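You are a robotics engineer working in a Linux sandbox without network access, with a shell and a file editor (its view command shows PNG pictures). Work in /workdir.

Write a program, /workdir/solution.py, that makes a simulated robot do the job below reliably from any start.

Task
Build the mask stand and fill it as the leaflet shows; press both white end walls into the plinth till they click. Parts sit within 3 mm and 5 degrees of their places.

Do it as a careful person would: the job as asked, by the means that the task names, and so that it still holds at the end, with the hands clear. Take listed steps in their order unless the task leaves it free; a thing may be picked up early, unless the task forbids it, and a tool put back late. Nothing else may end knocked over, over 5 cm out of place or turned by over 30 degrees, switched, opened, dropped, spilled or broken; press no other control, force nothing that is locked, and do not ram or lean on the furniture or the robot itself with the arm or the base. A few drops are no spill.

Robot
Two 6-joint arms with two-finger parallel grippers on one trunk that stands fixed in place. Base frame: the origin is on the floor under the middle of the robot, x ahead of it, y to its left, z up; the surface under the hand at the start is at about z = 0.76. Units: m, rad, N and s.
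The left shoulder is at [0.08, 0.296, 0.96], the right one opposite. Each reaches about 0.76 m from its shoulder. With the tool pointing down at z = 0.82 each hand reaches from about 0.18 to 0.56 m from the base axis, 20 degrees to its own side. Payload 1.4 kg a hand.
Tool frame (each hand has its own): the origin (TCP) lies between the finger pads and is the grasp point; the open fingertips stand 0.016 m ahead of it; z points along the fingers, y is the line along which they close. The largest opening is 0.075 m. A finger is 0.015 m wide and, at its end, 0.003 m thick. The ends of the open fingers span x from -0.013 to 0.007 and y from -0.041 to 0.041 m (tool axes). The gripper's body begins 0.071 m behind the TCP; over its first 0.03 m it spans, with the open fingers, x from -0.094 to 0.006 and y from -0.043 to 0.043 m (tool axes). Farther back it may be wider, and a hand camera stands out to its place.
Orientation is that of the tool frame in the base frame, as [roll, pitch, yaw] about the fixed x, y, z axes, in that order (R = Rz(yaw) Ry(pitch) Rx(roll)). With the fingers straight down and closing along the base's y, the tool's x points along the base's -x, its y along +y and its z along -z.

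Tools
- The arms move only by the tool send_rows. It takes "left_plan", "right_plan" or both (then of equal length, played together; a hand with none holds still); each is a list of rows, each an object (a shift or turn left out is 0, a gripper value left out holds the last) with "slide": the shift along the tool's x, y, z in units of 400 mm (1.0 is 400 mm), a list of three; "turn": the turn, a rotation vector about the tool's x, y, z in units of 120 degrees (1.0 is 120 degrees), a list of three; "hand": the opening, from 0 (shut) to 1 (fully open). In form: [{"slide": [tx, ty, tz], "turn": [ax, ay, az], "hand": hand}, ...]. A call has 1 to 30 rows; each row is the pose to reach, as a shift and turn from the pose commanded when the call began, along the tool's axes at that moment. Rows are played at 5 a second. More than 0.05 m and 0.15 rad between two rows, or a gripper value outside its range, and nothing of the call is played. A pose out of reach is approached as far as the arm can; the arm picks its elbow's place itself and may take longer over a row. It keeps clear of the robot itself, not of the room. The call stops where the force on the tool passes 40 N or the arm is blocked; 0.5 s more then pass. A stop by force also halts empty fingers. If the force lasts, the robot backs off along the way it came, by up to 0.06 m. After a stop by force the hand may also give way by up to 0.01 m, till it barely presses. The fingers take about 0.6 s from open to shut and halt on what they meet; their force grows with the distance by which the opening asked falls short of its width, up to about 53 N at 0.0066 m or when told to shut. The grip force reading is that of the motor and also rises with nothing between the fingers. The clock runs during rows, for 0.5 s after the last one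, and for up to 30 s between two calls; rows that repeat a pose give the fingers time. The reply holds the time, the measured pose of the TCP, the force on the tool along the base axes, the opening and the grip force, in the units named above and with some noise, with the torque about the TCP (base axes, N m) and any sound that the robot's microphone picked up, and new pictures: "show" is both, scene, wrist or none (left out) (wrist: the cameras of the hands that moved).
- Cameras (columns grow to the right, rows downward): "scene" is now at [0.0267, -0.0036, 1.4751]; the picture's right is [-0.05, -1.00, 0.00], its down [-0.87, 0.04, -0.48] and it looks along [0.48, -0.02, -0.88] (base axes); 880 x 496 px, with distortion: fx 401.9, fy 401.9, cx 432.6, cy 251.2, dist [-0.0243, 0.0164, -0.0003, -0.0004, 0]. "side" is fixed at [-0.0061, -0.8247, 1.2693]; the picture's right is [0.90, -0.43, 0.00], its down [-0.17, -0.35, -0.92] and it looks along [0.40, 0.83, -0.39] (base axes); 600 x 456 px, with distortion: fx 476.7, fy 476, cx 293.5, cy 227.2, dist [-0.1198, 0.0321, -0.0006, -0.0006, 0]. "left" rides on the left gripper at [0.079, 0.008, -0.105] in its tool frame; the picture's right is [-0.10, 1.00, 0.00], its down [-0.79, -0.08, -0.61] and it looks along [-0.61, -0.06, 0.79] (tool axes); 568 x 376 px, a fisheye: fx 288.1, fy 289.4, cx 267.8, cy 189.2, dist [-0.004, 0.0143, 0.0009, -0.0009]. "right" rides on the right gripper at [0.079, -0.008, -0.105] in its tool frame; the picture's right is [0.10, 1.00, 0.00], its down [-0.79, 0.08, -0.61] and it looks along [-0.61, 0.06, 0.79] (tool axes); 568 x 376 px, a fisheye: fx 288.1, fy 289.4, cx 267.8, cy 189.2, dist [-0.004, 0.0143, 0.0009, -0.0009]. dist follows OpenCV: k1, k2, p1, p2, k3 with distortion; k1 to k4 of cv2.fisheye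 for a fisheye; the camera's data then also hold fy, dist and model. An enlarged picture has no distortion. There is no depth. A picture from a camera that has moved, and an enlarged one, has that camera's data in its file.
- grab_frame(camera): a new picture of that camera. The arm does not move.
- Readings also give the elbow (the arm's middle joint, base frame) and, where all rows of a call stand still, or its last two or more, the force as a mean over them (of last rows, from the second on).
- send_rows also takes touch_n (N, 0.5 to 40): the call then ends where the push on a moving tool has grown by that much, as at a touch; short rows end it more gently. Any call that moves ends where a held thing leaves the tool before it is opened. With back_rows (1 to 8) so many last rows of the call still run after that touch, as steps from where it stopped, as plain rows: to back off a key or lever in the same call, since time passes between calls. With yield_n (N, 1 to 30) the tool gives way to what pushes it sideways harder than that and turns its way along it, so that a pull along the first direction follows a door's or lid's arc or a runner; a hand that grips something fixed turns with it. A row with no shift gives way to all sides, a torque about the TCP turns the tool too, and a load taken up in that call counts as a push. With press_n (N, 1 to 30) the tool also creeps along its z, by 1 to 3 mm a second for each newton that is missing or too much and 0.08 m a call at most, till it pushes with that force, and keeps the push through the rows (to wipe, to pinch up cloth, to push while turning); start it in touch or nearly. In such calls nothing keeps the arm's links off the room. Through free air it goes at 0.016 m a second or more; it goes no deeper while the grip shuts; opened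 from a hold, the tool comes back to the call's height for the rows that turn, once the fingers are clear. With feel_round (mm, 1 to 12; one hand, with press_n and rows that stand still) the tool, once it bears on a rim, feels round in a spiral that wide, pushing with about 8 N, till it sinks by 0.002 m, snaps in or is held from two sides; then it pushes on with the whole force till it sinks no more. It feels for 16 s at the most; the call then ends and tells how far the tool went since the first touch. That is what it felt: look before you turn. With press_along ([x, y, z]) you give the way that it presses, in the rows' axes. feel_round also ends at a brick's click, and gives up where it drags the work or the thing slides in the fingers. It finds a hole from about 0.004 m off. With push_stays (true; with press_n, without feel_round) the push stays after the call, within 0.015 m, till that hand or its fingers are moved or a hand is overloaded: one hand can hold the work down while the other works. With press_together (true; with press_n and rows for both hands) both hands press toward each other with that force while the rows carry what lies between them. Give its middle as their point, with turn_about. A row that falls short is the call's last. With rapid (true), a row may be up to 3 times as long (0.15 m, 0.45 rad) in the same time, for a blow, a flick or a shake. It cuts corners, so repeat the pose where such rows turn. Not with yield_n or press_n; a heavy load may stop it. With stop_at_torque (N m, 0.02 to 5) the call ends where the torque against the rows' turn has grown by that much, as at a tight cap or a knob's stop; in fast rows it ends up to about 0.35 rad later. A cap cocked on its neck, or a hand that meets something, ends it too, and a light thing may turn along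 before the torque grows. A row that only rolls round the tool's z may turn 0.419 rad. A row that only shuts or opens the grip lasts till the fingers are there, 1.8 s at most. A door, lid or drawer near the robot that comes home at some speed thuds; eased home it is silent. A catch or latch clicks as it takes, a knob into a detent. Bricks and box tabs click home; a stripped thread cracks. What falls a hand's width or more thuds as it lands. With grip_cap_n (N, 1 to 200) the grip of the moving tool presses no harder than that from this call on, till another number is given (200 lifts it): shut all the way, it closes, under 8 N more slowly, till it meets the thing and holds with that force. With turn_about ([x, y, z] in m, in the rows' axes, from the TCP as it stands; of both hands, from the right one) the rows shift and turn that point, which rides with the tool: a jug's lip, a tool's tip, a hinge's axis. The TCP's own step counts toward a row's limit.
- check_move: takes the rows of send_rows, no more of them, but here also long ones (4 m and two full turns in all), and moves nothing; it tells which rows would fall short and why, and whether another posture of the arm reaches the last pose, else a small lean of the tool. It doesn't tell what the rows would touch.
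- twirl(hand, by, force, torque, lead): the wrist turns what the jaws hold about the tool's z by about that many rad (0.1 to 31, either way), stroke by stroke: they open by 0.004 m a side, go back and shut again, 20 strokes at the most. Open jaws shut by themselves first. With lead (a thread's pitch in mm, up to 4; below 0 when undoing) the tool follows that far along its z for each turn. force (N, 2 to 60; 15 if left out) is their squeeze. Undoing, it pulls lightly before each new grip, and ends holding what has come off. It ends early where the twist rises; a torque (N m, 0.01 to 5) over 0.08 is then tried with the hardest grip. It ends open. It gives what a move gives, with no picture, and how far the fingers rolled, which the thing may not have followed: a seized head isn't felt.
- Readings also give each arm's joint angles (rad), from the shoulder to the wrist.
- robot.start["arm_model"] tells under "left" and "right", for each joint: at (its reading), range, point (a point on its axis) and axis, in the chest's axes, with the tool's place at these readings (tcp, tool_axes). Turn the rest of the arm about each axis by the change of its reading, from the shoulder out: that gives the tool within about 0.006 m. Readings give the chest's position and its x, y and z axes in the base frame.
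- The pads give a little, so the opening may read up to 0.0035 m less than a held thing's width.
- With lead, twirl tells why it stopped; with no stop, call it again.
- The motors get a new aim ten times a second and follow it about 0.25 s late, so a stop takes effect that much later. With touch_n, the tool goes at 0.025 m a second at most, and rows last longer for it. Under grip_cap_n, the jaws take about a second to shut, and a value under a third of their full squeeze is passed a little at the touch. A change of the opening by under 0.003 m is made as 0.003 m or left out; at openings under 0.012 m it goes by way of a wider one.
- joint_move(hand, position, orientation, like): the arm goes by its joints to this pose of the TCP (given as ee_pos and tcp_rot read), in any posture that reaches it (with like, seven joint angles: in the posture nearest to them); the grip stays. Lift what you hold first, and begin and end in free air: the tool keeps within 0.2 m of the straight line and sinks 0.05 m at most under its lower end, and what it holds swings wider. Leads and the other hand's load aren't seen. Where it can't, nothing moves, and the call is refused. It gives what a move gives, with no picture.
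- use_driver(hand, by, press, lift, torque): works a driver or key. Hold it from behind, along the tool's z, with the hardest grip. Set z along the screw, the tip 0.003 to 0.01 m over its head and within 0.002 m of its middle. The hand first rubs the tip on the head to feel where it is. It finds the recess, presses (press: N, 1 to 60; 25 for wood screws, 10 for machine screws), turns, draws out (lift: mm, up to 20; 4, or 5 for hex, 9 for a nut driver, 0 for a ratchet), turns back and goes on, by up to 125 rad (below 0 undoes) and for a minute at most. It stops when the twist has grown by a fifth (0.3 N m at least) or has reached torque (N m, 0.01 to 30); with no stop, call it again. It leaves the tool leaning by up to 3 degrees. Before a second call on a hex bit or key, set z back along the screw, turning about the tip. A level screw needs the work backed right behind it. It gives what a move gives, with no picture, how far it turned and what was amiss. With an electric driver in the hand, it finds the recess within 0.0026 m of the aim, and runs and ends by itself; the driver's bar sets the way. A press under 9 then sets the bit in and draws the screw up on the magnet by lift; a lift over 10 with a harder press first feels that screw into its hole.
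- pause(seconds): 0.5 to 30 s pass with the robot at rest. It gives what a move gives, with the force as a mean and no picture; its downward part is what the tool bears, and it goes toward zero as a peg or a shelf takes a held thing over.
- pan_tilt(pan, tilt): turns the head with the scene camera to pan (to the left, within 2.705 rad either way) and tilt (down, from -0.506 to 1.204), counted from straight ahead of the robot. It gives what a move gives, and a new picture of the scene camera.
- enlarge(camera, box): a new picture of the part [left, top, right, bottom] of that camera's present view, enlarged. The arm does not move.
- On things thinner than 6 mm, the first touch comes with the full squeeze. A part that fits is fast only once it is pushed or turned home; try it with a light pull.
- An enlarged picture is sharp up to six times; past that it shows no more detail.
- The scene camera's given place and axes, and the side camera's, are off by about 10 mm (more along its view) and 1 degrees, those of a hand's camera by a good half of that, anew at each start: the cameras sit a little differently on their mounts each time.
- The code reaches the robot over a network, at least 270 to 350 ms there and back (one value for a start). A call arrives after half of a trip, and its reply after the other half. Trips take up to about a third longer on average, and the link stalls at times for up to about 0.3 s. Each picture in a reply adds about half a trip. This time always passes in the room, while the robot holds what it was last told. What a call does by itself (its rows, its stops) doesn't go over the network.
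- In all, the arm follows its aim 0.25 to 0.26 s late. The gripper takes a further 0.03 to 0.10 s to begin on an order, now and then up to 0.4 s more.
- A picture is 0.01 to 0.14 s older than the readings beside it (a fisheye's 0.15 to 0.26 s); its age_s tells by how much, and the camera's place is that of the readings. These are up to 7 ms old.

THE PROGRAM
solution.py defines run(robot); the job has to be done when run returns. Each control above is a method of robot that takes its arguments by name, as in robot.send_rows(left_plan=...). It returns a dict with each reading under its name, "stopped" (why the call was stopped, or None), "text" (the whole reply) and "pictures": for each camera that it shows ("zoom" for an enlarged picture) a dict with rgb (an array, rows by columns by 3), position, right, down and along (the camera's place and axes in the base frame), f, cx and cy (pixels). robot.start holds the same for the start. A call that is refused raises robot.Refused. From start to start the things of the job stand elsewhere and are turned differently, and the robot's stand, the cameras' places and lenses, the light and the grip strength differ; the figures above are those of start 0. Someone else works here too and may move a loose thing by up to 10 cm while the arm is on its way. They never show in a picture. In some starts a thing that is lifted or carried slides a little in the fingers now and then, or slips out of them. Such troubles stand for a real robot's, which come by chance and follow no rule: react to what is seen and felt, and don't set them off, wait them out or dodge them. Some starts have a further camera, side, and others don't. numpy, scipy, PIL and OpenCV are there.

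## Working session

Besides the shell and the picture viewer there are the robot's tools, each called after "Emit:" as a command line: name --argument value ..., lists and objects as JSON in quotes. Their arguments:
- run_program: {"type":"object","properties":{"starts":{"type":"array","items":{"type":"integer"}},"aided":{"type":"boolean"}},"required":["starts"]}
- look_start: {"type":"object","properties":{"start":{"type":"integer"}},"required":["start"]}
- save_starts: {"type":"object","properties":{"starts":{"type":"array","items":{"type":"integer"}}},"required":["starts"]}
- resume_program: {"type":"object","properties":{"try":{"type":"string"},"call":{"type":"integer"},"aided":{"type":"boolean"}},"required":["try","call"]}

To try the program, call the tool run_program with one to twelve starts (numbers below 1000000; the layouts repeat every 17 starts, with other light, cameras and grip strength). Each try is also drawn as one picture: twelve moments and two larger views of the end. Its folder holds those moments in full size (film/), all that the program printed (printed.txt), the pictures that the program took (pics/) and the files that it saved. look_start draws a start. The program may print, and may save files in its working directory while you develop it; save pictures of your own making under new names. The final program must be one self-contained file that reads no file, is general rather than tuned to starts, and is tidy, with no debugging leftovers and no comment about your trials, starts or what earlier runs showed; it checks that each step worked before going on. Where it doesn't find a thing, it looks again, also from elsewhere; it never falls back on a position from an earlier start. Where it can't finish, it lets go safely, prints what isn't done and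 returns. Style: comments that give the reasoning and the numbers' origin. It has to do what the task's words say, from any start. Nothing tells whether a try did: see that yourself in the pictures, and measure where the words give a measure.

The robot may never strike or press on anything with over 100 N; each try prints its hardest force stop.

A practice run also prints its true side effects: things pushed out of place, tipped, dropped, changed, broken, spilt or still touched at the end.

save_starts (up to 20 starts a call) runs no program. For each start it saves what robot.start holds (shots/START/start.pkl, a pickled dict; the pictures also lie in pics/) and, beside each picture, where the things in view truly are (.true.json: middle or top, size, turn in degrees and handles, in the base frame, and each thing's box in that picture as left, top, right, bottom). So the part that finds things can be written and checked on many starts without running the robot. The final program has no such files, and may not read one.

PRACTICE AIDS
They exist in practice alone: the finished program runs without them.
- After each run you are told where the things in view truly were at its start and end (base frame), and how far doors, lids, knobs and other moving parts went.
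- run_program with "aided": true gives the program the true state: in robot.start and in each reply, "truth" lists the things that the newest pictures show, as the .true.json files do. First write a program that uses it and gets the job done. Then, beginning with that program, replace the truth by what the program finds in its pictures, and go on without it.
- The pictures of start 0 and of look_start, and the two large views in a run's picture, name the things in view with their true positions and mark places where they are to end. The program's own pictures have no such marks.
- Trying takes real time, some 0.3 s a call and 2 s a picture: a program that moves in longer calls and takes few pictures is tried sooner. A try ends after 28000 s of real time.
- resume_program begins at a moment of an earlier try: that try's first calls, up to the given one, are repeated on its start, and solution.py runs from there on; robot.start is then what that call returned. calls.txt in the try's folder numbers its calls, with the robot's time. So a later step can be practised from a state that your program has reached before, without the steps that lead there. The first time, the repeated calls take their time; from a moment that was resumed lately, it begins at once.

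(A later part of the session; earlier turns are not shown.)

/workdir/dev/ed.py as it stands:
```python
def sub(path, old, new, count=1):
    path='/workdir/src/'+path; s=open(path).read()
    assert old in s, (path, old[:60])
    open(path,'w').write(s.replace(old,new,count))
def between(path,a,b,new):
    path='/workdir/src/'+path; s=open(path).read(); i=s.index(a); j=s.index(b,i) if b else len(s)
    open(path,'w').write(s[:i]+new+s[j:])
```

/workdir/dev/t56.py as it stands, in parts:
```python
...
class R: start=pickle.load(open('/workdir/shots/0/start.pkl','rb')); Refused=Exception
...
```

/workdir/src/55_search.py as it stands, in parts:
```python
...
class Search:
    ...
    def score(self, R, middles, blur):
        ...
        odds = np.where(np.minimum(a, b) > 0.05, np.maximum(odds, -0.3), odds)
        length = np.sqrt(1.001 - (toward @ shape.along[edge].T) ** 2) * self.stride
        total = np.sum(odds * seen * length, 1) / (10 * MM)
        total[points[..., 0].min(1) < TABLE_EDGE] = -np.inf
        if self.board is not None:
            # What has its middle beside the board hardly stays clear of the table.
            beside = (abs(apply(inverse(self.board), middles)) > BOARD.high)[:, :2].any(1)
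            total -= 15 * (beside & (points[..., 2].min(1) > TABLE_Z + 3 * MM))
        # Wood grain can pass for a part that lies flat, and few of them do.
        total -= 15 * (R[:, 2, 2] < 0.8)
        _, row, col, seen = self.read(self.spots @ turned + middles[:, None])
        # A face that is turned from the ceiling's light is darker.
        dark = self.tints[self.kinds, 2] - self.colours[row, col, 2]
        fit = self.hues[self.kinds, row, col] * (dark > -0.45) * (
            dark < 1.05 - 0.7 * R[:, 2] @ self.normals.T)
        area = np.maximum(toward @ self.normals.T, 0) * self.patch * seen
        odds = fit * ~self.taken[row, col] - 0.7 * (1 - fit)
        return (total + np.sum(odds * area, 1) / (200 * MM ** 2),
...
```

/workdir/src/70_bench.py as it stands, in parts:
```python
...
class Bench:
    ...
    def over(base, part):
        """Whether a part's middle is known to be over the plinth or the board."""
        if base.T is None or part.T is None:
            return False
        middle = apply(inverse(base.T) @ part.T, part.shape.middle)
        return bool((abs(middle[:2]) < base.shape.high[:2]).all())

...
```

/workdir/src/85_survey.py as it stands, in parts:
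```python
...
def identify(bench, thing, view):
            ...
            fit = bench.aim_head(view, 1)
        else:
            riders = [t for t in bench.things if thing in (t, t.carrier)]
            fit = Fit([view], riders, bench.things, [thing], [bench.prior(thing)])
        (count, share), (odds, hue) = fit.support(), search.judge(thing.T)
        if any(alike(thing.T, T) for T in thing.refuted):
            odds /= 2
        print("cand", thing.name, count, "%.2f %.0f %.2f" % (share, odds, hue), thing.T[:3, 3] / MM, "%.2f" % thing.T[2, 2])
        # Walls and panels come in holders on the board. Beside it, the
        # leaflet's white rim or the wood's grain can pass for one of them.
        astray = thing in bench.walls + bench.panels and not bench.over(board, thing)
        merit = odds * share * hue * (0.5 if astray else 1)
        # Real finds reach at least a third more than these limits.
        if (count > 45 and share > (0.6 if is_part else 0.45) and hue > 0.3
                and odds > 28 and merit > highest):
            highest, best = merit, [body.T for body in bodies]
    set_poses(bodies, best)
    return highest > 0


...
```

```bash
cd /workdir/dev; python3 - <<'E'
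from ed import *
sub('55_search.py','''        # Wood grain can pass for a part that lies flat, and few of them do.
        total -= 15 * (R[:, 2, 2] < 0.8)''','''        # Wood grain can pass for a part that lies or leans, and few of them do.
        total -= 15 * (R[:, 2, 2] < 0.98)''')
sub('85_survey.py','''        # Walls and panels come in holders on the board. Beside it, the
        # leaflet's white rim or the wood's grain can pass for one of them.
        astray = thing in bench.walls + bench.panels and not bench.over(board, thing)
        merit = odds * share * hue * (0.5 if astray else 1)''','''        # Walls and panels come upright in holders on the board. Beside it, the
        # leaflet's white rim or the wood's grain can pass for one of them, and
        # one that is half hidden can pass for one that leans.
        astray = thing in bench.walls + bench.panels and not (
            bench.over(board, thing) and thing.T[2, 2] > 0.98)
        merit = odds * share * hue * (0.5 if astray else 1)''')
E
nohup python3 t56.py > t56.out 2>&1 &
sleep 2; cat /workdir/src/70_bench.py
```

```text
# --------------------------------------------------------------- the bench

class Part(Body):
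    """A thing on the table. A part of the stand has a place in the plinth's
    frame, and may go in either way round. It clears the stand at `entry`
    above that place, and meets its close fit at `mouth` (millimetres)."""

    click_force = np.inf  # what it took to click a wall home
    origin = None         # where it was taken from
    drop = 0.0            # how far above its place it is to be let go

    def __init__(self, name, shape, place=None, entry=0, either_way=False, mouth=None):
        super().__init__(name, shape)
        self.place, self.either_way = place, either_way
        self.entry, self.mouth = entry * MM, (mouth or entry) * MM
        self.refuted = []  # poses at which a closer look didn't find it

    @property
    def corners(self):
        ends = np.array(np.meshgrid(*self.shape.bounds.T)).reshape(3, -1).T
        return apply(self.T, ends)


def upright(T, z):
    """The pose stood up straight at a height, facing the same way."""
    return at(*T[:2, 3], z) @ spin(Z, heading(T[:3, 1]) - 90 * DEG)


class Bench:
    """What is known of the things on the table, and the means to look."""

    HAND_BOX = [120, 0, 420, 200]  # the fingers and all that lies ahead of them
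    WIDE_BOX = [70, 0, 470, 265]

    def __init__(self, robot):
        self.robot = Listener(robot)
        self.arms = self.left, self.right = [Arm(self.robot, side)
                                             for side in ("left", "right")]
        self.rng = np.random.default_rng(0)
        self.lens = robot.start["pictures"]["scene"]
        self.head = Body("scene camera", T=camera_pose(self.lens))
        self.board, self.blocks = Part("board", BOARD), Part("blocks", BLOCKS)
        self.leaflet = Part("leaflet", LEAFLET)
        self.leaflet.landmark = False  # its model is rough, and it may get nudged
        self.plinth = Part("plinth", PLINTH)
        self.blocks.carrier, self.blocks.local = self.board, at()
        top = PLINTH_TOP * MM
        self.walls = [Part(f"{side} wall", WALL,
                           at(0, y * MM, SLOT_FLOOR * MM) @ spin(Z, 90 * DEG), 14, True)
                      for side, y in (("left", SLOT_Y), ("right", -SLOT_Y))]
        # The middle grooves begin at the floor of the rail's notch.
        self.panels = [Part(f"{colour} panel", PANELS[colour], at(x * MM, 0, top), 116,
                            mouth=116 if x else 106)
                       for colour, x in (("blue", GROOVE_X), ("orange", 0),
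                                         ("green", -GROOVE_X))]
        self.bundles = [Part(f"{colour} bundle", BUNDLES[colour], at(x * MM, 0, top),
                             entry, True)
                        for colour, x, entry in (("yellow", -GROOVE_X / 2, 62),
                                                 ("blue", GROOVE_X / 2, 116))]
        self.rail = Part("header rail", RAIL, at(z=117 * MM), 21, True, 11)
        self.steps = self.walls, self.panels, self.bundles, [self.rail]
        self.parts = sum(self.steps, [])
        # What is found is left out of later searches, so the things that are
        # hard to mistake or that hide others come first.
        self.search_order = self.panels + self.walls + self.bundles + [self.rail]

    @property
    def things(self):
        every = [self.board, self.blocks, self.plinth, self.leaflet] + self.parts
        return [thing for thing in every if thing.T is not None]

    def other(self, arm):
        return self.left if arm is self.right else self.right

    def holder(self, part):
        return next((arm for arm in self.arms if arm.load is part), None)

    @staticmethod
    def over(base, part):
        """Whether a part's middle is known to be over the plinth or the board."""
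        if base.T is None or part.T is None:
            return False
        middle = apply(inverse(base.T) @ part.T, part.shape.middle)
        return bool((abs(middle[:2]) < base.shape.high[:2]).all())

    def on_plinth(self, part):
        return self.over(self.plinth, part)

    def obstacles(self, arm, but=(), parked=False):
        """All that an arm has to keep clear of; the other arm as well, unless
        that is going to be parked."""
        sets = [Boxes.riding(thing.T, thing.shape.hull) for thing in self.things
                if thing is not arm.load and thing not in but]
        sets.append(Boxes.riding(at(), FIXTURES))
        # Whatever is piled up beside the board is taken to be 160 mm high on
        # its left and 40 mm on its right.
        if self.board.T is not None:
            sets.append(Boxes.riding(self.board.T, corners_of(
                [(-250, 500, 430, 900, -10, 150), (100, 500, -900, -370, -10, 20)])))
        other = self.other(arm)
        if not parked:
            sets.append(other.boxes(other.hand, other.opening))
        return Boxes.join(sets)

    def travel(self, arm, goal, opening=None):
        """Take the hand to a pose by a clear way."""
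        # In free air, the hand rests within 20 mm and 3 degrees of its orders.
        if arm.adrift or (np.array(apart(arm.order, arm.read)) > (0.035, 6 * DEG)).any():
            arm.regain()
        arm.leftover = np.zeros(6)
        route = Route(arm, self.other(arm), goal, self.obstacles(arm),
                      max(arm.opening, opening or 0))
        arm.follow(route.rows(0.03 if arm.load else 0.045), opening=opening)

    def home(self, arm):
        """A pose out of the way and out of the scene camera's view, from which
        the hand's camera looks across the board."""
        side = 1 if arm is self.left else -1
        return (at(0.35, side * 0.47, 1.09 if arm.load else 1.03) @ spin(Z, -side * 25 * DEG)
                @ spin(Y, -45 * DEG) @ spin(Z, -side * 20 * DEG) @ DOWN)

    def parked(self, arm):
        return apart(arm.hand, self.home(arm))[0] < 0.05

    def park(self, arm):
        if not self.parked(arm):
            self.travel(arm, self.home(arm))

    def park_both(self):
        """An arm that the other one hems in gets a second turn."""
        with suppress(Trouble):
            self.park(self.left)
        self.park(self.right)
        self.park(self.left)

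    def hand_view(self, arm, box=HAND_BOX):
        reply = self.robot.call("enlarge", camera=arm.side, box=box)
        arm.camera.T = arm.hand @ arm.mount
        view = View(reply["pictures"]["zoom"], arm.camera)
        other = self.other(arm)
        view.blockers = Boxes.join([
            Boxes.riding(arm.hand, np.vstack([finger_boxes(arm.opening), HAND_BODY])),
            other.boxes(other.hand, other.opening)])
        return view

    def head_view(self, points=None, margin=12):
        """The scene camera's picture, enlarged to fit some points if given."""
        box = ([0, 0, *self.lens["rgb"].shape[1::-1]] if points is None
               else framing(self.lens, self.head.T, points, margin))
        reply = self.robot.call("enlarge", camera="scene", box=box)
        view = View(reply["pictures"]["zoom"], self.head)
        view.blockers = Boxes.join([a.boxes(a.hand, a.opening) for a in self.arms])
        return view

    def far_views(self, arm, points):
        """Views of some points by the scene camera and by the other hand's, if
        that is parked and can tell where it is. It sees the face of a wall
        over its slot, of which the other two see only the edge."""
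        views, other = [self.head_view(points)], self.other(arm)
        if self.parked(other):
            view = self.hand_view(other, framing(self.robot.start["pictures"][other.side],
                                                 other.hand @ other.mount, points, 15))
            views += [view] if self.locate_hand(other, view) else []
        return views

    def board_view(self):
        """The board with a rim round it, a wide one on the far side."""
        return self.head_view(apply(self.board.T, [
            (x, y, z) for x, z in ((-0.19, 0), (0.3, 0.1)) for y in (-0.38, 0.38)]))

    def with_plinth(self, part):
        return np.vstack([part.corners, self.plinth.corners])

    def aim_head(self, view, doubt):
        """Fit the scene camera, which may be off by 10 mm and a degree, and
        with it all known things; these stay on the level they rest on."""
        free = [t for t in self.things if not t.carrier]
        for doubt, tries in ((doubt, 200), (0.2, 30)):
            priors = [self.prior(thing, 7 * doubt) for thing in free]
            fit = Fit([view], self.things, self.things, free + [self.head],
                      priors + [Prior(self.head, self.head.T, 10 * doubt, doubt)], tries)
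        return fit

    def calibrate_mount(self, arm, view):
        """Find where the camera sits on the hand, from the open fingers. It
        may be 15 mm off its given place, and 25 mm along its view. The best
        find so far is kept; a true one matches over 80 % of the outline."""
        view.camera, view.blockers = Body("camera"), None
        camera, fingers = view.camera, Body("fingers", FINGERS, np.eye(4))
        for offset in product((-9, 0, 9), (-9, 0, 9), range(-21, 22, 7)):
            camera.T = arm.given_mount @ at(*np.array(offset) * MM)
            Fit([view], [fingers], [], [camera], [Prior(camera, camera.T, 3, 0.6)], 30)
            share = Fit([view], [fingers], [], [camera],
                        [Prior(camera, arm.given_mount, (6, 6, 10), 0.6)], 0).support()[1]
            if share > arm.mount_match:
                arm.mount_match, arm.mount = share, camera.T
        return arm.mount_match > 0.8

    def locate_hand(self, arm, view):
        """Fit the hand's camera to the things whose poses are known."""
        known = [thing for thing in self.things if not self.holder(thing)]
        guess, best = arm.camera.T, (-1, 0, None)
        mm, deg = arm.calibration.doubt(arm.q)
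        for attempt, widen in enumerate((1.3, 3, 2, 2)):
            arm.camera.T = guess if attempt < 2 else best[2]
            Fit([view], known, self.things, [arm.camera],
                [Prior(arm.camera, arm.camera.T, widen * mm, widen * deg)],
                200 if attempt or deg > 1 else 40)
            fit = Fit([view], known, self.things, [arm.camera],
                      [Prior(arm.camera, arm.camera.T, 2, 0.5)], 16)
            count, share = fit.support()
            if share > best[0] + 0.03 * attempt:
                best = share, count, arm.camera.T
            # True fits find three quarters of their edges or more.
            if best[0] > 0.72 or count < 80:
                break
        share, count, arm.camera.T = best
        return share > 0.4 and count > 80

    def prior(self, thing, loose=1):
        """Where a thing should be now, given where it was last seen."""
        T, slide = thing.T, 2 * loose
        if thing.carrier is self.plinth:
            return Prior(thing, thing.local, 1, 0.7, anchor=self.plinth)
        if thing in (self.plinth, self.board):
            return Prior(thing, upright(T, BOARD_Z), (slide, slide, 0.1), (0.03, 0.03, 1))
        if thing is self.leaflet:
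            return Prior(thing, upright(T, TABLE_Z) @ spin(Y, LEAFLET_LEAN), (slide, slide, 0.1),
                         (0.03, 0.1, 1), about=spin(Y, -LEAFLET_LEAN))
        for floor in (BOARD_Z, TABLE_Z, BOARD_Z + PLINTH_TOP * MM):
            if T[2, 2] > 0.997 and abs(T[2, 3] - floor) < 4 * MM:
                return Prior(thing, upright(T, floor), (slide, slide, 0.3), (0.2, 0.8, 1))
        corners = thing.corners
        lowest = corners[corners[:, 2] < corners[:, 2].min() + 3 * MM]
        low = lowest.mean(0)
        for floor in (BOARD_Z, TABLE_Z):
            if abs(low[2] - floor) < 4 * MM:
                # A thing that is propped up may be so at any angle.
                return Prior(thing, at(z=floor - low[2]) @ T, (slide, slide, 0.5),
                             1.5 if len(lowest) > 2 else 5, about=inverse(T) @ at(*low))
        return Prior(thing, T, slide, 1.5)

    def camera_priors(self, views):
        """The hands' cameras are less sure of their places than the head's."""
        return [Prior(view.camera, view.camera.T, *(
            (0.5, 0.05) if view.camera is self.head else (2, 0.5))) for view in views]

    def load_prior(self, arm, loose, slide):
        """The pads fix a held part's plane; within that plane it can slide."""
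        across = abs(arm.grip[:3, 1]) > 0.7
        return Prior(arm.load, inverse(arm.camera.T) @ arm.load.T,
                     np.where(across, 0.7 * loose, slide),
                     np.where(across, slide, 0.5 * loose), arm.camera, at(*arm.grip[:3, 3]))

    def follow_load(self, arm, views, loose):
        """Look for the held part where it was in the fingers, and then ever
        further off between them. A farther find has to match clearly better."""
        held = arm.camera.T @ inverse(arm.grip @ arm.mount)
        closing = arm.hand[:3, 1]
        down = unit(closing * closing[2] - Z)
        best = -1, held
        for fall, slide in ((0, 1), (0, 4), (8, 5), (16, 5), (24, 5), (32, 5), (-12, 6)):
            arm.load.T = shifted(held, fall * MM * down)
            match = Fit(views, [arm.load], self.things, [arm.load],
                        [self.load_prior(arm, loose, slide)], 20 * slide).agreement()
            if match > best[0] + 0.05:
                best = match, arm.load.T
            if best[0] > 0.83:
                break
        arm.load.T = best[1]

    def look(self, arm, focus=(), points=None, loose=1):
        """Look with the hand's camera, and with the others at the points
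        given; update the hand, its load and the things in focus."""
        views = [self.hand_view(arm)]
        if not self.locate_hand(arm, views[0]):
            arm.camera.T = arm.hand @ arm.mount
        if points is not None:
            views += self.far_views(arm, points) if arm.load else [self.head_view(points)]
        free = [view.camera for view in views] + list(focus)
        priors = self.camera_priors(views) + [self.prior(thing) for thing in focus]
        if arm.load:
            self.follow_load(arm, views, loose)
            free.append(arm.load)
            priors.append(self.load_prior(arm, 1, 1))
        fit = Fit(views, self.things, self.things, free, priors)
        arm.saw_hand_at(arm.camera.T @ inverse(arm.mount), fit.support()[1] > 0.5)
        if arm.load:
            arm.grip = inverse(arm.load.T) @ arm.hand
        return fit

    def confirm(self, arm, part):
        """Look at a part from near by. If it isn't there, it has been moved or
        mistaken, and has to be searched for anew."""
        expected = part.T
        fit = self.look(arm, [part], part.corners)
        count, share = fit.support(part, fit.views[0])
        if not fit.shows(part) or count > 40 and share < 0.3:
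            if not self.holder(part) and not self.on_plinth(part):
                part.T, part.refuted = None, part.refuted + [expected]
            raise Trouble(f"the {part.name} is not where it was")
```

```bash
cd /workdir; cat src/90_steps.py src/99_run.py
```

```text
# -------------------------------------------------------- taking and fitting

GENTLE_GRIP = 20  # N: neither crushes a bundle nor bends a panel edge to edge
TOLERANCE = 3 * MM  # as the task gives it


def reach_for(bench, arm, part, closing, opening):
    """Bring the open fingers round a part, correcting by the hand's camera."""
    bench.travel(arm, way_out(arm, part.T @ closing, opening, bench.obstacles(arm), 0.065),
                 opening)
    bench.confirm(arm, part)
    # A part that lies flat is felt for with the fingertips on the floor.
    flat = abs(part.T[2, 0]) > 0.7 and not bench.holder(part)
    above = at(z=(part.shape.size[0] + 0.004) * flat)
    arm.glide(above @ part.T @ closing, 0.008)
    bench.look(arm, [part])
    for allowed in (0.6, 0.8, 1.2) if flat else (1.5,):
        if apart(arm.hand, above @ part.T @ closing)[0] > allowed * MM:
            arm.glide(above @ part.T @ closing)
    aim = at(z=-0.002) @ part.T @ closing
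    for _ in range(3 * flat):
        arm.follow(arm.joints(line(arm.hand, aim, 0.002, 0.01)), tremor=1.5, free=False)
        short = gap(part.T @ closing, arm.hand)[2]
        print("floor", gap(part.T @ closing, arm.hand)[:3] / MM)
        if short < MM:
            break
        aim = at(z=-min(short, 0.005)) @ aim


def shut_on(bench, arm, part, hold):
    """Shut the fingers on a part and make sure that they hold it. The pads
    bring it into their plane; within that, it stays as it was met."""
    off = gap(at(), inverse(part.T @ hold) @ arm.hand) * [1, 0, 1, 0, 1, 0]
    arm.grip = hold @ nudged(at(), off)
    gentle = part in bench.bundles or part in bench.panels and arm.width > 0.01
    for _ in range(2):
        with suppress(Trouble):  # a part that rocks may halt them
            arm.set_opening(0, grip_cap_n=GENTLE_GRIP if gentle else 200)
            break
    arm.note(bench.robot.call("pause", seconds=0.8))
    if not arm.holds():
        raise Trouble(f"the fingers missed the {part.name}")
    arm.load, part.T = part, arm.hand @ inverse(arm.grip)


def draw_into_line(arm, part, hold, lean):
    """Tip a bundle into line with a leaning hand, 4 degrees at a time, and
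    narrow the fingers as it comes. Shut at once, they would squirt it out."""
    angles = np.linspace(0, lean, abs(lean) // 4 + 1)
    for angle, T in [(angle, tipped(part, angle)) for angle in angles]:
        with suppress(Trouble):  # the robot may take its rocking for a loss
            arm.creep(arm.joints([T @ leaning(hold, lean - angle)]))
            arm.set_opening(span(part, lean - angle) + 6 * MM)
        part.T = T


def span(part, lean):
    """The opening that a leaning hand needs for a part, at a grip of middling depth."""
    return part.shape.size[0] + 0.045 * abs(lean * DEG)


def close_on(bench, arm, part, grips, hold):
    arm.width, arm.play_room = grips.width, grips.play
    shut_on(bench, arm, part, hold)


def look_at_load(bench, arm):
    if not any(bench.look(arm, [], arm.load.corners, loose).shows(arm.load, 0.6)
               for loose in (2, 8)):
        raise Trouble(f"the {arm.load.name} can't be seen in the hand")


def take(bench, part, arm, grips, hold, lean):
    closing = leaning(hold, lean)
    bench.park(bench.other(arm))
    opening = roomiest_opening(at(z=0.012 * (part.T[2, 2] < 0.7)) @ part.T @ closing,
                               span(part, lean) if lean else grips.width,
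                               bench.obstacles(arm, [part]), grips.play)
    reach_for(bench, arm, part, closing, opening)
    part.origin = part.T
    if lean:
        draw_into_line(arm, part, hold, lean)
    close_on(bench, arm, part, grips, hold)
    if not bench.on_plinth(part):
        # 30 mm clears the 16 mm blocks that parts stand between.
        arm.glide(shifted(arm.hand, 0.03 * Z), 0.005, tremor=1.5)
    look_at_load(bench, arm)
    if apart(arm.grip, hold)[0] > 0.009 and not lean:
        set_down(bench, arm)
        raise Trouble(f"the {part.name} slid in the fingers")


def open_up(bench, arm):
    part, arm.load = arm.load, None
    arm.set_opening(roomiest_opening(arm.hand, arm.width, bench.obstacles(arm, [part]),
                                     arm.play_room))


def let_go(bench, arm):
    if arm.load:
        open_up(bench, arm)
    away = way_out(arm, arm.hand, arm.opening, bench.obstacles(arm), 0.06)
    arm.creep(arm.joints(line(arm.hand, away, 0.006, 0.02)))


def set_down(bench, arm):
    """Lower the held part onto the spot that it was taken from, and let go."""
    arm.glide(at(z=-0.002) @ arm.load.origin @ arm.grip, 0.004, tremor=1.5, free=False)
    let_go(bench, arm)


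def hand_over(bench, plan, giver, hold, meeting):
    part, taker = giver.load, bench.other(giver)
    lift_clear(bench, giver)
    print("handover", giver.side, meeting[:3, 3], meeting[:3, 2], hold[:3, 3] / MM)
    bench.park(taker)
    bench.travel(giver, meeting @ giver.grip)
    look_at_load(bench, giver)
    reach_for(bench, taker, part, hold, plan.fine.width + 2 * plan.fine.play)
    close_on(bench, taker, part, plan.fine, hold)
    let_go(bench, giver)
    bench.park(giver)
    look_at_load(bench, taker)


def foot_of(part, goal):
    """Where the two ends of a part's foot are, less where they should be."""
    ends = np.outer([-1, 1], Y) * part.shape.high[1]
    return apply(inverse(goal) @ part.T, ends) - ends


def look_at_stand(bench, arm, loose=1):
    """See the held part and the stand together. Tells whether both showed."""
    for loose in (loose, 4):
        fit = bench.look(arm, [bench.plinth], bench.with_plinth(arm.load), loose)
        if fit.shows(arm.load) and fit.shows(bench.plinth):
            return True
    return False


def bring(bench, arm, way, touching=False):
    """Move the held part through poses that are given in the plinth's frame.
    The catch of a wall springs at a nudge of 1 N, so walls are touched softly."""
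    hands = [arm.hand]
    for T in way:
        hands += line(hands[-1], bench.plinth.T @ T @ arm.grip, 0.002, 0.01)
    # On these short ways the elbow may be a little straighter than elsewhere.
    if arm.spare(hands).min() < -0.12:
        raise Trouble(f"the {arm.side} arm can't reach that far")
    if touching and arm.load not in bench.walls:
        arm.creep(arm.joints(hands[1:]))
    else:
        arm.follow(arm.joints(hands[1:]), tremor=1.5, free=not touching)


def line_up(bench, arm, T):
    """Hover with the part's foot as near to a pose as friction allows: each
    settling lands within about a millimetre, so try a few."""
    for allowed in (0.4, 0.5, 0.6, 0.8, 1.0):
        bring(bench, arm, [T])
        miss = foot_of(arm.load, bench.plinth.T @ T)
        if abs(miss * [1, 0.6, 0]).max() < allowed * MM:
            break


def steer(bench, arm, way):
    """Take a wall's foot through some poses in its slot. Where it is held up,
    the soft arm yields sideways too and wedges it askew. So each miss is made
    up for as if it were sag, which adds up to 2 N a time."""
    sag = arm.sag.copy()
    try:
        for T in way:
            for _ in range(4):
                bring(bench, arm, [T])
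                miss = foot_of(arm.load, bench.plinth.T @ T)
                print("steer", miss.ravel() / MM)
                if (abs(miss) < np.array([1, 1.5, 2]) * MM).all():
                    break
    finally:
        arm.sag = sag


def lift_clear(bench, arm):
    """If the held part is in the stand, draw it straight up and out."""
    part = arm.load
    now = inverse(bench.plinth.T) @ part.T
    rise = part.place[2, 3] + part.entry + 0.015 - now[2, 3]
    if bench.on_plinth(part) and rise > 0:
        bring(bench, arm, [at(z=rise) @ now], touching=True)


def enter(bench, arm):
    """Carry the held part to the stand and get its foot into the opening.

    A slot has only 0.5 mm of play. So a wall goes in with its nearer corner
    first and 4 mm short of the slot's end. That corner is swept across the
    slot till it drops in, slides up to the end, and the wall is set upright.
    """
    part = arm.load
    end = -np.sign(part.place[0, 1]) * (part in bench.walls)
    corner = at(y=end * part.shape.high[1])

    def lowered(depth, across=0, short=4, tilt=WALL_TILT):
        return (part.place @ at(across * MM, -end * short * MM, part.mouth - depth * MM)
                @ corner @ spin(X, -end * tilt) @ inverse(corner))

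    def foot():
        return foot_of(part, bench.plinth.T @ lowered(0, 0, 0, 0))

    def look(loose=1):
        if not look_at_stand(bench, arm, loose):
            raise Trouble(f"the {part.name} and the plinth can't both be seen")

    lift_clear(bench, arm)
    bench.travel(arm, bench.plinth.T @ at(z=part.entry + 0.02) @ part.place @ arm.grip)
    look(loose=3)
    # The straighter the elbow, the more the hand's height scatters.
    hover = np.interp(arm.q[2], (0.6, 1.5), (7, 3))
    dip = [lowered(-hover), lowered(hover + 3)]
    if end:
        # A corner that bears on the plinth skids the way that the arm yields;
        # friction holds back about 40 % of that.
        yields = arm.bend(Z, (part.T @ corner)[:3, 3])[1]
        skid = 0.6 * yields @ part.T[:3, 0] / yields[2]
        side = np.copysign(1.5, skid)
        dip = [lowered(-hover, -side), lowered(2, -side - 2 * skid),
               lowered(9, 2 * side - 9 * skid)]
        print("skid", round(skid, 2), round(hover))
    bring(bench, arm, [at(z=part.entry - part.mouth + 0.002) @ dip[0]])
    # Should the pictures mislead, later attempts aim a little to each side.
    for aside in ((0, 0), (0, 0), (0, 0), (1, 0), (-1, 0), (0, 1), (0, -1), (2, 0), (-2, 0)):
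        way = np.array(dip) @ at(*np.array(aside) * MM)
        look()
        line_up(bench, arm, way[0])
        bring(bench, arm, way[1:], touching=True)
        print("dip", foot().ravel() / MM)
        if foot()[:, 2].min() < -0.002:
            if end:
                steer(bench, arm, [lowered(6, short=-1.5), lowered(8, short=-1.5, tilt=0)])
            else:
                bring(bench, arm, [lowered(10)], touching=True)
            look()
            print("in", foot().ravel() / MM)
            # A panel that is further off than half its groove's width has missed it.
            if foot()[:, 2].max() < -0.003 and (part not in bench.panels
                                                or abs(foot()[:, 0]).max() < 2.6 * MM):
                return
        bring(bench, arm, [at(z=0.003) @ dip[0]], touching=True)
        if not end and bench.robot.latched < 2:
            raise Trouble(f"the {part.name} has sprung a wall's catch")
    raise Trouble(f"the {part.name} does not go in")


def descend(bench, arm):
    """Lower the held part in stages, so that a jam or a slide in the fingers
    is noticed before the soft arm pushes hard. The hand trails its aim on the
    way down, so each stage aims lower by what the last one fell short."""
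    part, lag = arm.load, 0.0
    # Walls are pressed the last bit of the way; bundles are first centred.
    end = at(z=part.drop + 3 * MM * (part in bench.walls + bench.bundles)) @ part.place

    def height():
        return foot_of(part, bench.plinth.T @ end)[:, 2].mean()

    for _ in range(12):
        if height() < 2 * MM + lag / 3:
            return
        aim = max(height() - 0.028, 0) - lag
        bring(bench, arm, [at(z=aim) @ end], touching=True)
        lag = max(height() - aim, 0)
        look_at_stand(bench, arm)
        print("stage", round(aim / MM), round(lag / MM, 1), foot_of(part, bench.plinth.T @ part.place).ravel() / MM)
        if lag > 0.014:
            break
    if height() > 7 * MM:
        raise Trouble(f"the {part.name} jams")


def misfit(bench, part, views):
    """Fit a part that rests in the stand. Tells how far its middle is off its
    place and how it is turned, in the plinth's axes; None if it doesn't show."""
    cameras = [view.camera for view in views if view.camera is not bench.head]
    priors = [Prior(camera, camera.T, 1, 0.3) for camera in cameras]
    # A bundle stands flat on the plinth; the rest sit in close fits.
    freedom = np.array([(1, 1, 0.1), (0.1, 0.1, 0.5)] if part in bench.bundles
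                       else [(0.4, 0.4, 1), (0.5, 0.2, 0.2)])
    for spread in (3 * freedom, 8 * freedom, [8, 4]):
        part.T = bench.plinth.T @ part.place
        fit = Fit(views, bench.things, bench.things, cameras + [bench.plinth, part],
                  priors + [bench.prior(bench.plinth, 0.5),
                            Prior(part, part.place, *spread, bench.plinth)], 100)
        print("seat", part.name, "%d %.2f" % fit.support(part), gap(part.place, inverse(bench.plinth.T) @ part.T) / np.repeat([MM, DEG], 3))
        if fit.shows(part, 0.6):
            middle = at(*part.shape.middle)
            return gap(part.place @ middle, inverse(bench.plinth.T) @ part.T @ middle)
    return None


def within(miss, far, turned):
    return np.linalg.norm(miss[:3]) < far and np.linalg.norm(miss[3:]) < turned


def centre(bench, arm):
    """A bundle has play all round, so only the hand can put it right. It may
    rock as it is let go, so it is measured with the fingers open. If it is
    off, it is lifted by 2 mm, where nothing drags on it, and moved."""
    part, aim = arm.load, arm.load.place
    for allowed in (1.0, 1.0, 1.3, 1.3, 1.6, np.inf):
        line_up(bench, arm, at(z=0.002) @ aim)
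        bring(bench, arm, [at(z=-0.002) @ aim], touching=True)
        open_up(bench, arm)
        reckoned = part.T
        miss = misfit(bench, part, bench.far_views(arm, bench.with_plinth(part)))
        if miss is None or within(miss, allowed * MM, 2 * allowed * DEG):
            return
        # Part of each miss is chance, so only 70 % of it is made up for.
        aim, part.T = nudged(aim, -0.7 * miss * [1, 1, 0, 0, 0, 1]), reckoned
        shut_on(bench, arm, part, arm.grip)


def check_seat(bench, arm, part, allowed):
    """Measure from all sides how a part sits that has just been let go. If
    it is off by more than allowed, it counts as loose again."""
    near = bench.hand_view(arm)
    bench.locate_hand(arm, near)
    bench.park(arm)
    miss = misfit(bench, part, [near] + bench.far_views(arm, bench.with_plinth(part)))
    if miss is None or not within(miss, allowed, 3.5 * DEG):
        part.ride_on(None)
        raise Trouble(f"the {part.name} does not sit in its place")
    if part not in bench.bundles:
        part.local = part.place  # close fits are truer than the pictures


def get_hold(bench, part, failures):
    """Have the part in a hand that can place it. A grip in which it has
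    failed twice is changed, if the other hand can take over."""
    plan = Plan(bench, part, failures)
    arm = bench.holder(part)
    if arm and failures >= 2 and (meeting := plan.meeting(arm)):
        hand_over(bench, plan, arm, *meeting)
    if not arm:
        if bench.on_plinth(part):
            plan.places = [(place, drop) for place, drop in plan.places if not part.either_way
                           or (bench.plinth.T @ place)[:3, 0] @ part.T[:3, 0] > 0]
        take(bench, part, *plan.first_grip())
    for _ in range(3):
        arm = bench.holder(part)
        # The true grip is a little off the planned one, so be more lenient now.
        costs = plan.placing(arm, arm.grip[None], least_gap=-MM, margin=0.03)
        if costs.min() < np.inf and arm.width == plan.fine.width:
            part.place, part.drop = plan.places[costs.argmin()]
            print("drop", part.drop)
            return arm
        if not (meeting := plan.meeting(arm)):
            break
        hand_over(bench, plan, arm, *meeting)
    raise Trouble(f"no hand gets a good grip on the {part.name}")


def install(bench, part, failures):
    survey(bench)
    if part.T is None or bench.plinth.T is None:
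        raise Trouble(f"the {part.name} or the plinth is not to be seen")
    if part in bench.bundles and not bench.holder(part):
        stand_up(bench, part)
    arm = get_hold(bench, part, failures)
    if (abs(foot_of(part, bench.plinth.T @ part.place)) > (0.008, 0.02, part.mouth - 0.003)).any():
        enter(bench, arm)
    descend(bench, arm)
    # The pictures measure to about a millimetre, so first leave that in hand.
    allowed = TOLERANCE - MM * (failures < 2)
    if part in bench.walls:
        # It is left standing on its catch, up to 3 mm high, to be pressed later.
        allowed += 3 * MM
    elif part in bench.bundles:
        centre(bench, arm)
    part.ride_on(bench.plinth)
    part.local = part.place
    let_go(bench, arm)
    check_seat(bench, arm, part, allowed)


# ------------------------------------------------------------------ the job

ATTEMPTS = 6  # for each part


def recover(bench, arm):
    """After a mishap: note if the load has left the hand, and free the fingers."""
    arm.note(bench.robot.call("pause", seconds=1.0))
    if arm.adrift:
        arm.regain()
    if arm.load and not arm.holds():
        arm.load.T, arm.load = None, None
    if not arm.load and arm.opening > 2 * MM:
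        arm.set_opening(min(arm.opening + 0.012, arm.WIDEST))
    elif arm.load and bench.plinth.T is not None:
        lift_clear(bench, arm)


def attempt(bench, action, *arguments):
    """Try an action. If it goes wrong, make both arms safe and tell why."""
    try:
        action(bench, *arguments)
    except Trouble as trouble:
        print("trouble", trouble)
        for arm in bench.arms:
            with suppress(Trouble):
                recover(bench, arm)
        return trouble
    return None


def build(bench):
    get_ready(bench)
    # Lying bundles are stood up first, while there are no walls yet to knock.
    attempt(bench, survey)
    for part in bench.bundles:
        attempt(bench, stand_up, part)
    for step in bench.steps:
        failures = Counter()

        def urgency(part):
            """Within a step the order is free. A difficult part waits its
            turn, unless it is in a hand or left in the others' way."""
            return not bench.holder(part), failures[part] - 3 * bench.on_plinth(part)

        while todo := [part for part in step if not part.carrier]:
            part = min(todo, key=urgency)
            if trouble := attempt(bench, install, part, failures[part]):
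                failures[part] += 1
                if step is not bench.walls:
                    attempt(bench, click_walls)
                if failures[part] == ATTEMPTS:
                    raise trouble
        # A catch that is sprung later on gets more tries after each step. In
        # case a pop went unheard, both walls get one more press at the end.
        trouble = attempt(bench, click_walls, step is bench.steps[-1])
        if trouble and any(wall.click_force == np.inf for wall in bench.walls):
            raise trouble


def run(robot):
    bench = Bench(robot)
    try:
        build(bench)
    except Trouble as trouble:
        print(f"Not finished: {trouble}.")
    for arm in bench.arms:
        with suppress(Trouble):
            if arm.load:
                bench.travel(arm, at(z=0.025) @ arm.load.origin @ arm.grip)
                set_down(bench, arm)
    with suppress(Trouble):
        bench.park_both()
    for part in bench.parts:
        if not part.carrier:
            print(f"Not done: the {part.name} is not in its place.")
    if bench.robot.latched < 2:
        print("Not done: not both walls were heard to click and stay so.")
```

```bash
sleep 420; cat /workdir/dev/t56.out
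```

```text
033_start35 L1 48 72 42 85 76 28 36 83 leaflet [ 241. -127.] -1 31s
032_start44 L10 43 79 30 41 39 36 59 63 leaflet [282. -86.] -1 30s
039_start55 L4 43 70 35 58 52 25 33 63 leaflet [269.  15.] -1 29s
032_start59 L8 32 77 35 83 79 35 41 85_ leaflet [281. -61.] 0 30s
039_start60 L9 42 75 34 66 47 45 35 79 leaflet [250. -59.] 2 30s
039_start62 L11 43 80 33 55 51 39 34 67_ leaflet [254. -64.] 2 29s
033_start57 L6 36 81 24 66 65 40 30 93 leaflet [261. -55.] -1 30s
039_start66 L15 21 59 27 84 75 44_ 48 56 leaflet [236. -45.] 2 30s
034_start17 L0 38 73 25 66 52 29 52_ 67 leaflet [262. -13.] -1 30s
036_start22 L5 50 72 38 74 60 29 54_ 73 leaflet [249. -55.] -3 30s
038_start29 L12 45 73 43 62 59 38_ 28 79_ leaflet [278.  26.] -3 30s
038_start30 L13 42 71 31 56 54 40 46_ 60 leaflet [249.  19.] -1 30s
038_start32 L15 37 73 24 76 59 52_ 60 58 leaflet [240. -37.] 1 31s
036_start33 L16 27 46 26 61 53 39 56_ 99_ leaflet [257. -47.] -4 30s
038_start49 L15 18 54 20 64 62 51_ 43 58 leaflet [236. -45.] 2 30s
041_start68 L0 40 73 39 72 69 36 54_ 69 leaflet [262. -12.] -1 31s
041_start72 L4 47 74 34 67 57 33 42 77 leaflet [267.  15.] -1 29s
041_start73 L5 36 70 33 72 65 32 34_ 42 leaflet [244. -53.] -6 29s
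041_start76 L8 36 79 29 81 56 34 45 85_ leaflet [280. -61.] 0 31s
041_start77 L9 33 67 29 78 58 49 50 68 leaflet [250. -59.] 2 30s
043_start79 L11 32 85 32 85 63 49 30 74_ leaflet [253. -64.] 2 31s
041_start80 L12 44 77 37 73 55 WRONG yellow bundle 12 28_ 29 91_ leaflet [281.  11.] 0 30s
043_start83 L15 36 76 26 81 63 50_ 49 64 leaflet [246. -32.] -3 31s
041_start84 L16 37 68 29 71 48 37 60_ 86_ leaflet [257. -48.] -4 30s
043_start100 L15 21 63 31 57 51 53_ 36 65 leaflet [236. -45.] 2 29s
045_start117 L15 41 79 27 78 77 53_ 54 75 leaflet [242. -36.] -0 30s
043_start89 L4 48 76 38 65 51 30 35 61 leaflet [267.  15.] -1 30s
043_start90 L5 40 77 35 52 39 32 65_ 61 leaflet [249. -56.] -3 31s
```

```bash
cd /workdir/dev; pkill -f t56.py; tail -n 3 t56.out; cat flow.py | head -80; cat resume.txt; cmp flow.py ../solution.py; timeout 300 python3 smoke.py | tail -5
```

```text
045_start117 L15 41 79 27 78 77 53_ 54 75 leaflet [242. -36.] -0 30s
043_start89 L4 48 76 38 65 51 30 35 61 leaflet [267.  15.] -1 30s
043_start90 L5 40 77 35 52 39 32 65_ 61 leaflet [249. -56.] -3 31s
import sys; sys.path.insert(0,'/workdir/dev')
import shim; from shim import *
def run(robot): full(robot)
045_start113/cp_551.pkl
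  [187] look r d[0.5 0.6 -1.2 | -0.3 0.3 -0.1] all:1538/0.13 plinth:80/0.19 bluebun:87/0.26 views 46/0.33 29/0.28 12/0.00  grip[0.3 -2.7 29.7 | -2.2 0.5 0.1] sd[0.8 1.4 1.2 | 0.5 0.4 0.5] 1.2s
stage 0 0.0 [ 0.17  0.17 -1.91  0.18  0.17 -1.84]
seat blue bundle 81 0.00 [ 0.   -0.41 -0.    0.    0.   -0.01]
seat blue bundle 262 0.06 [-0.62 -0.78  0.06 -0.13  0.01 -0.07]
None
```

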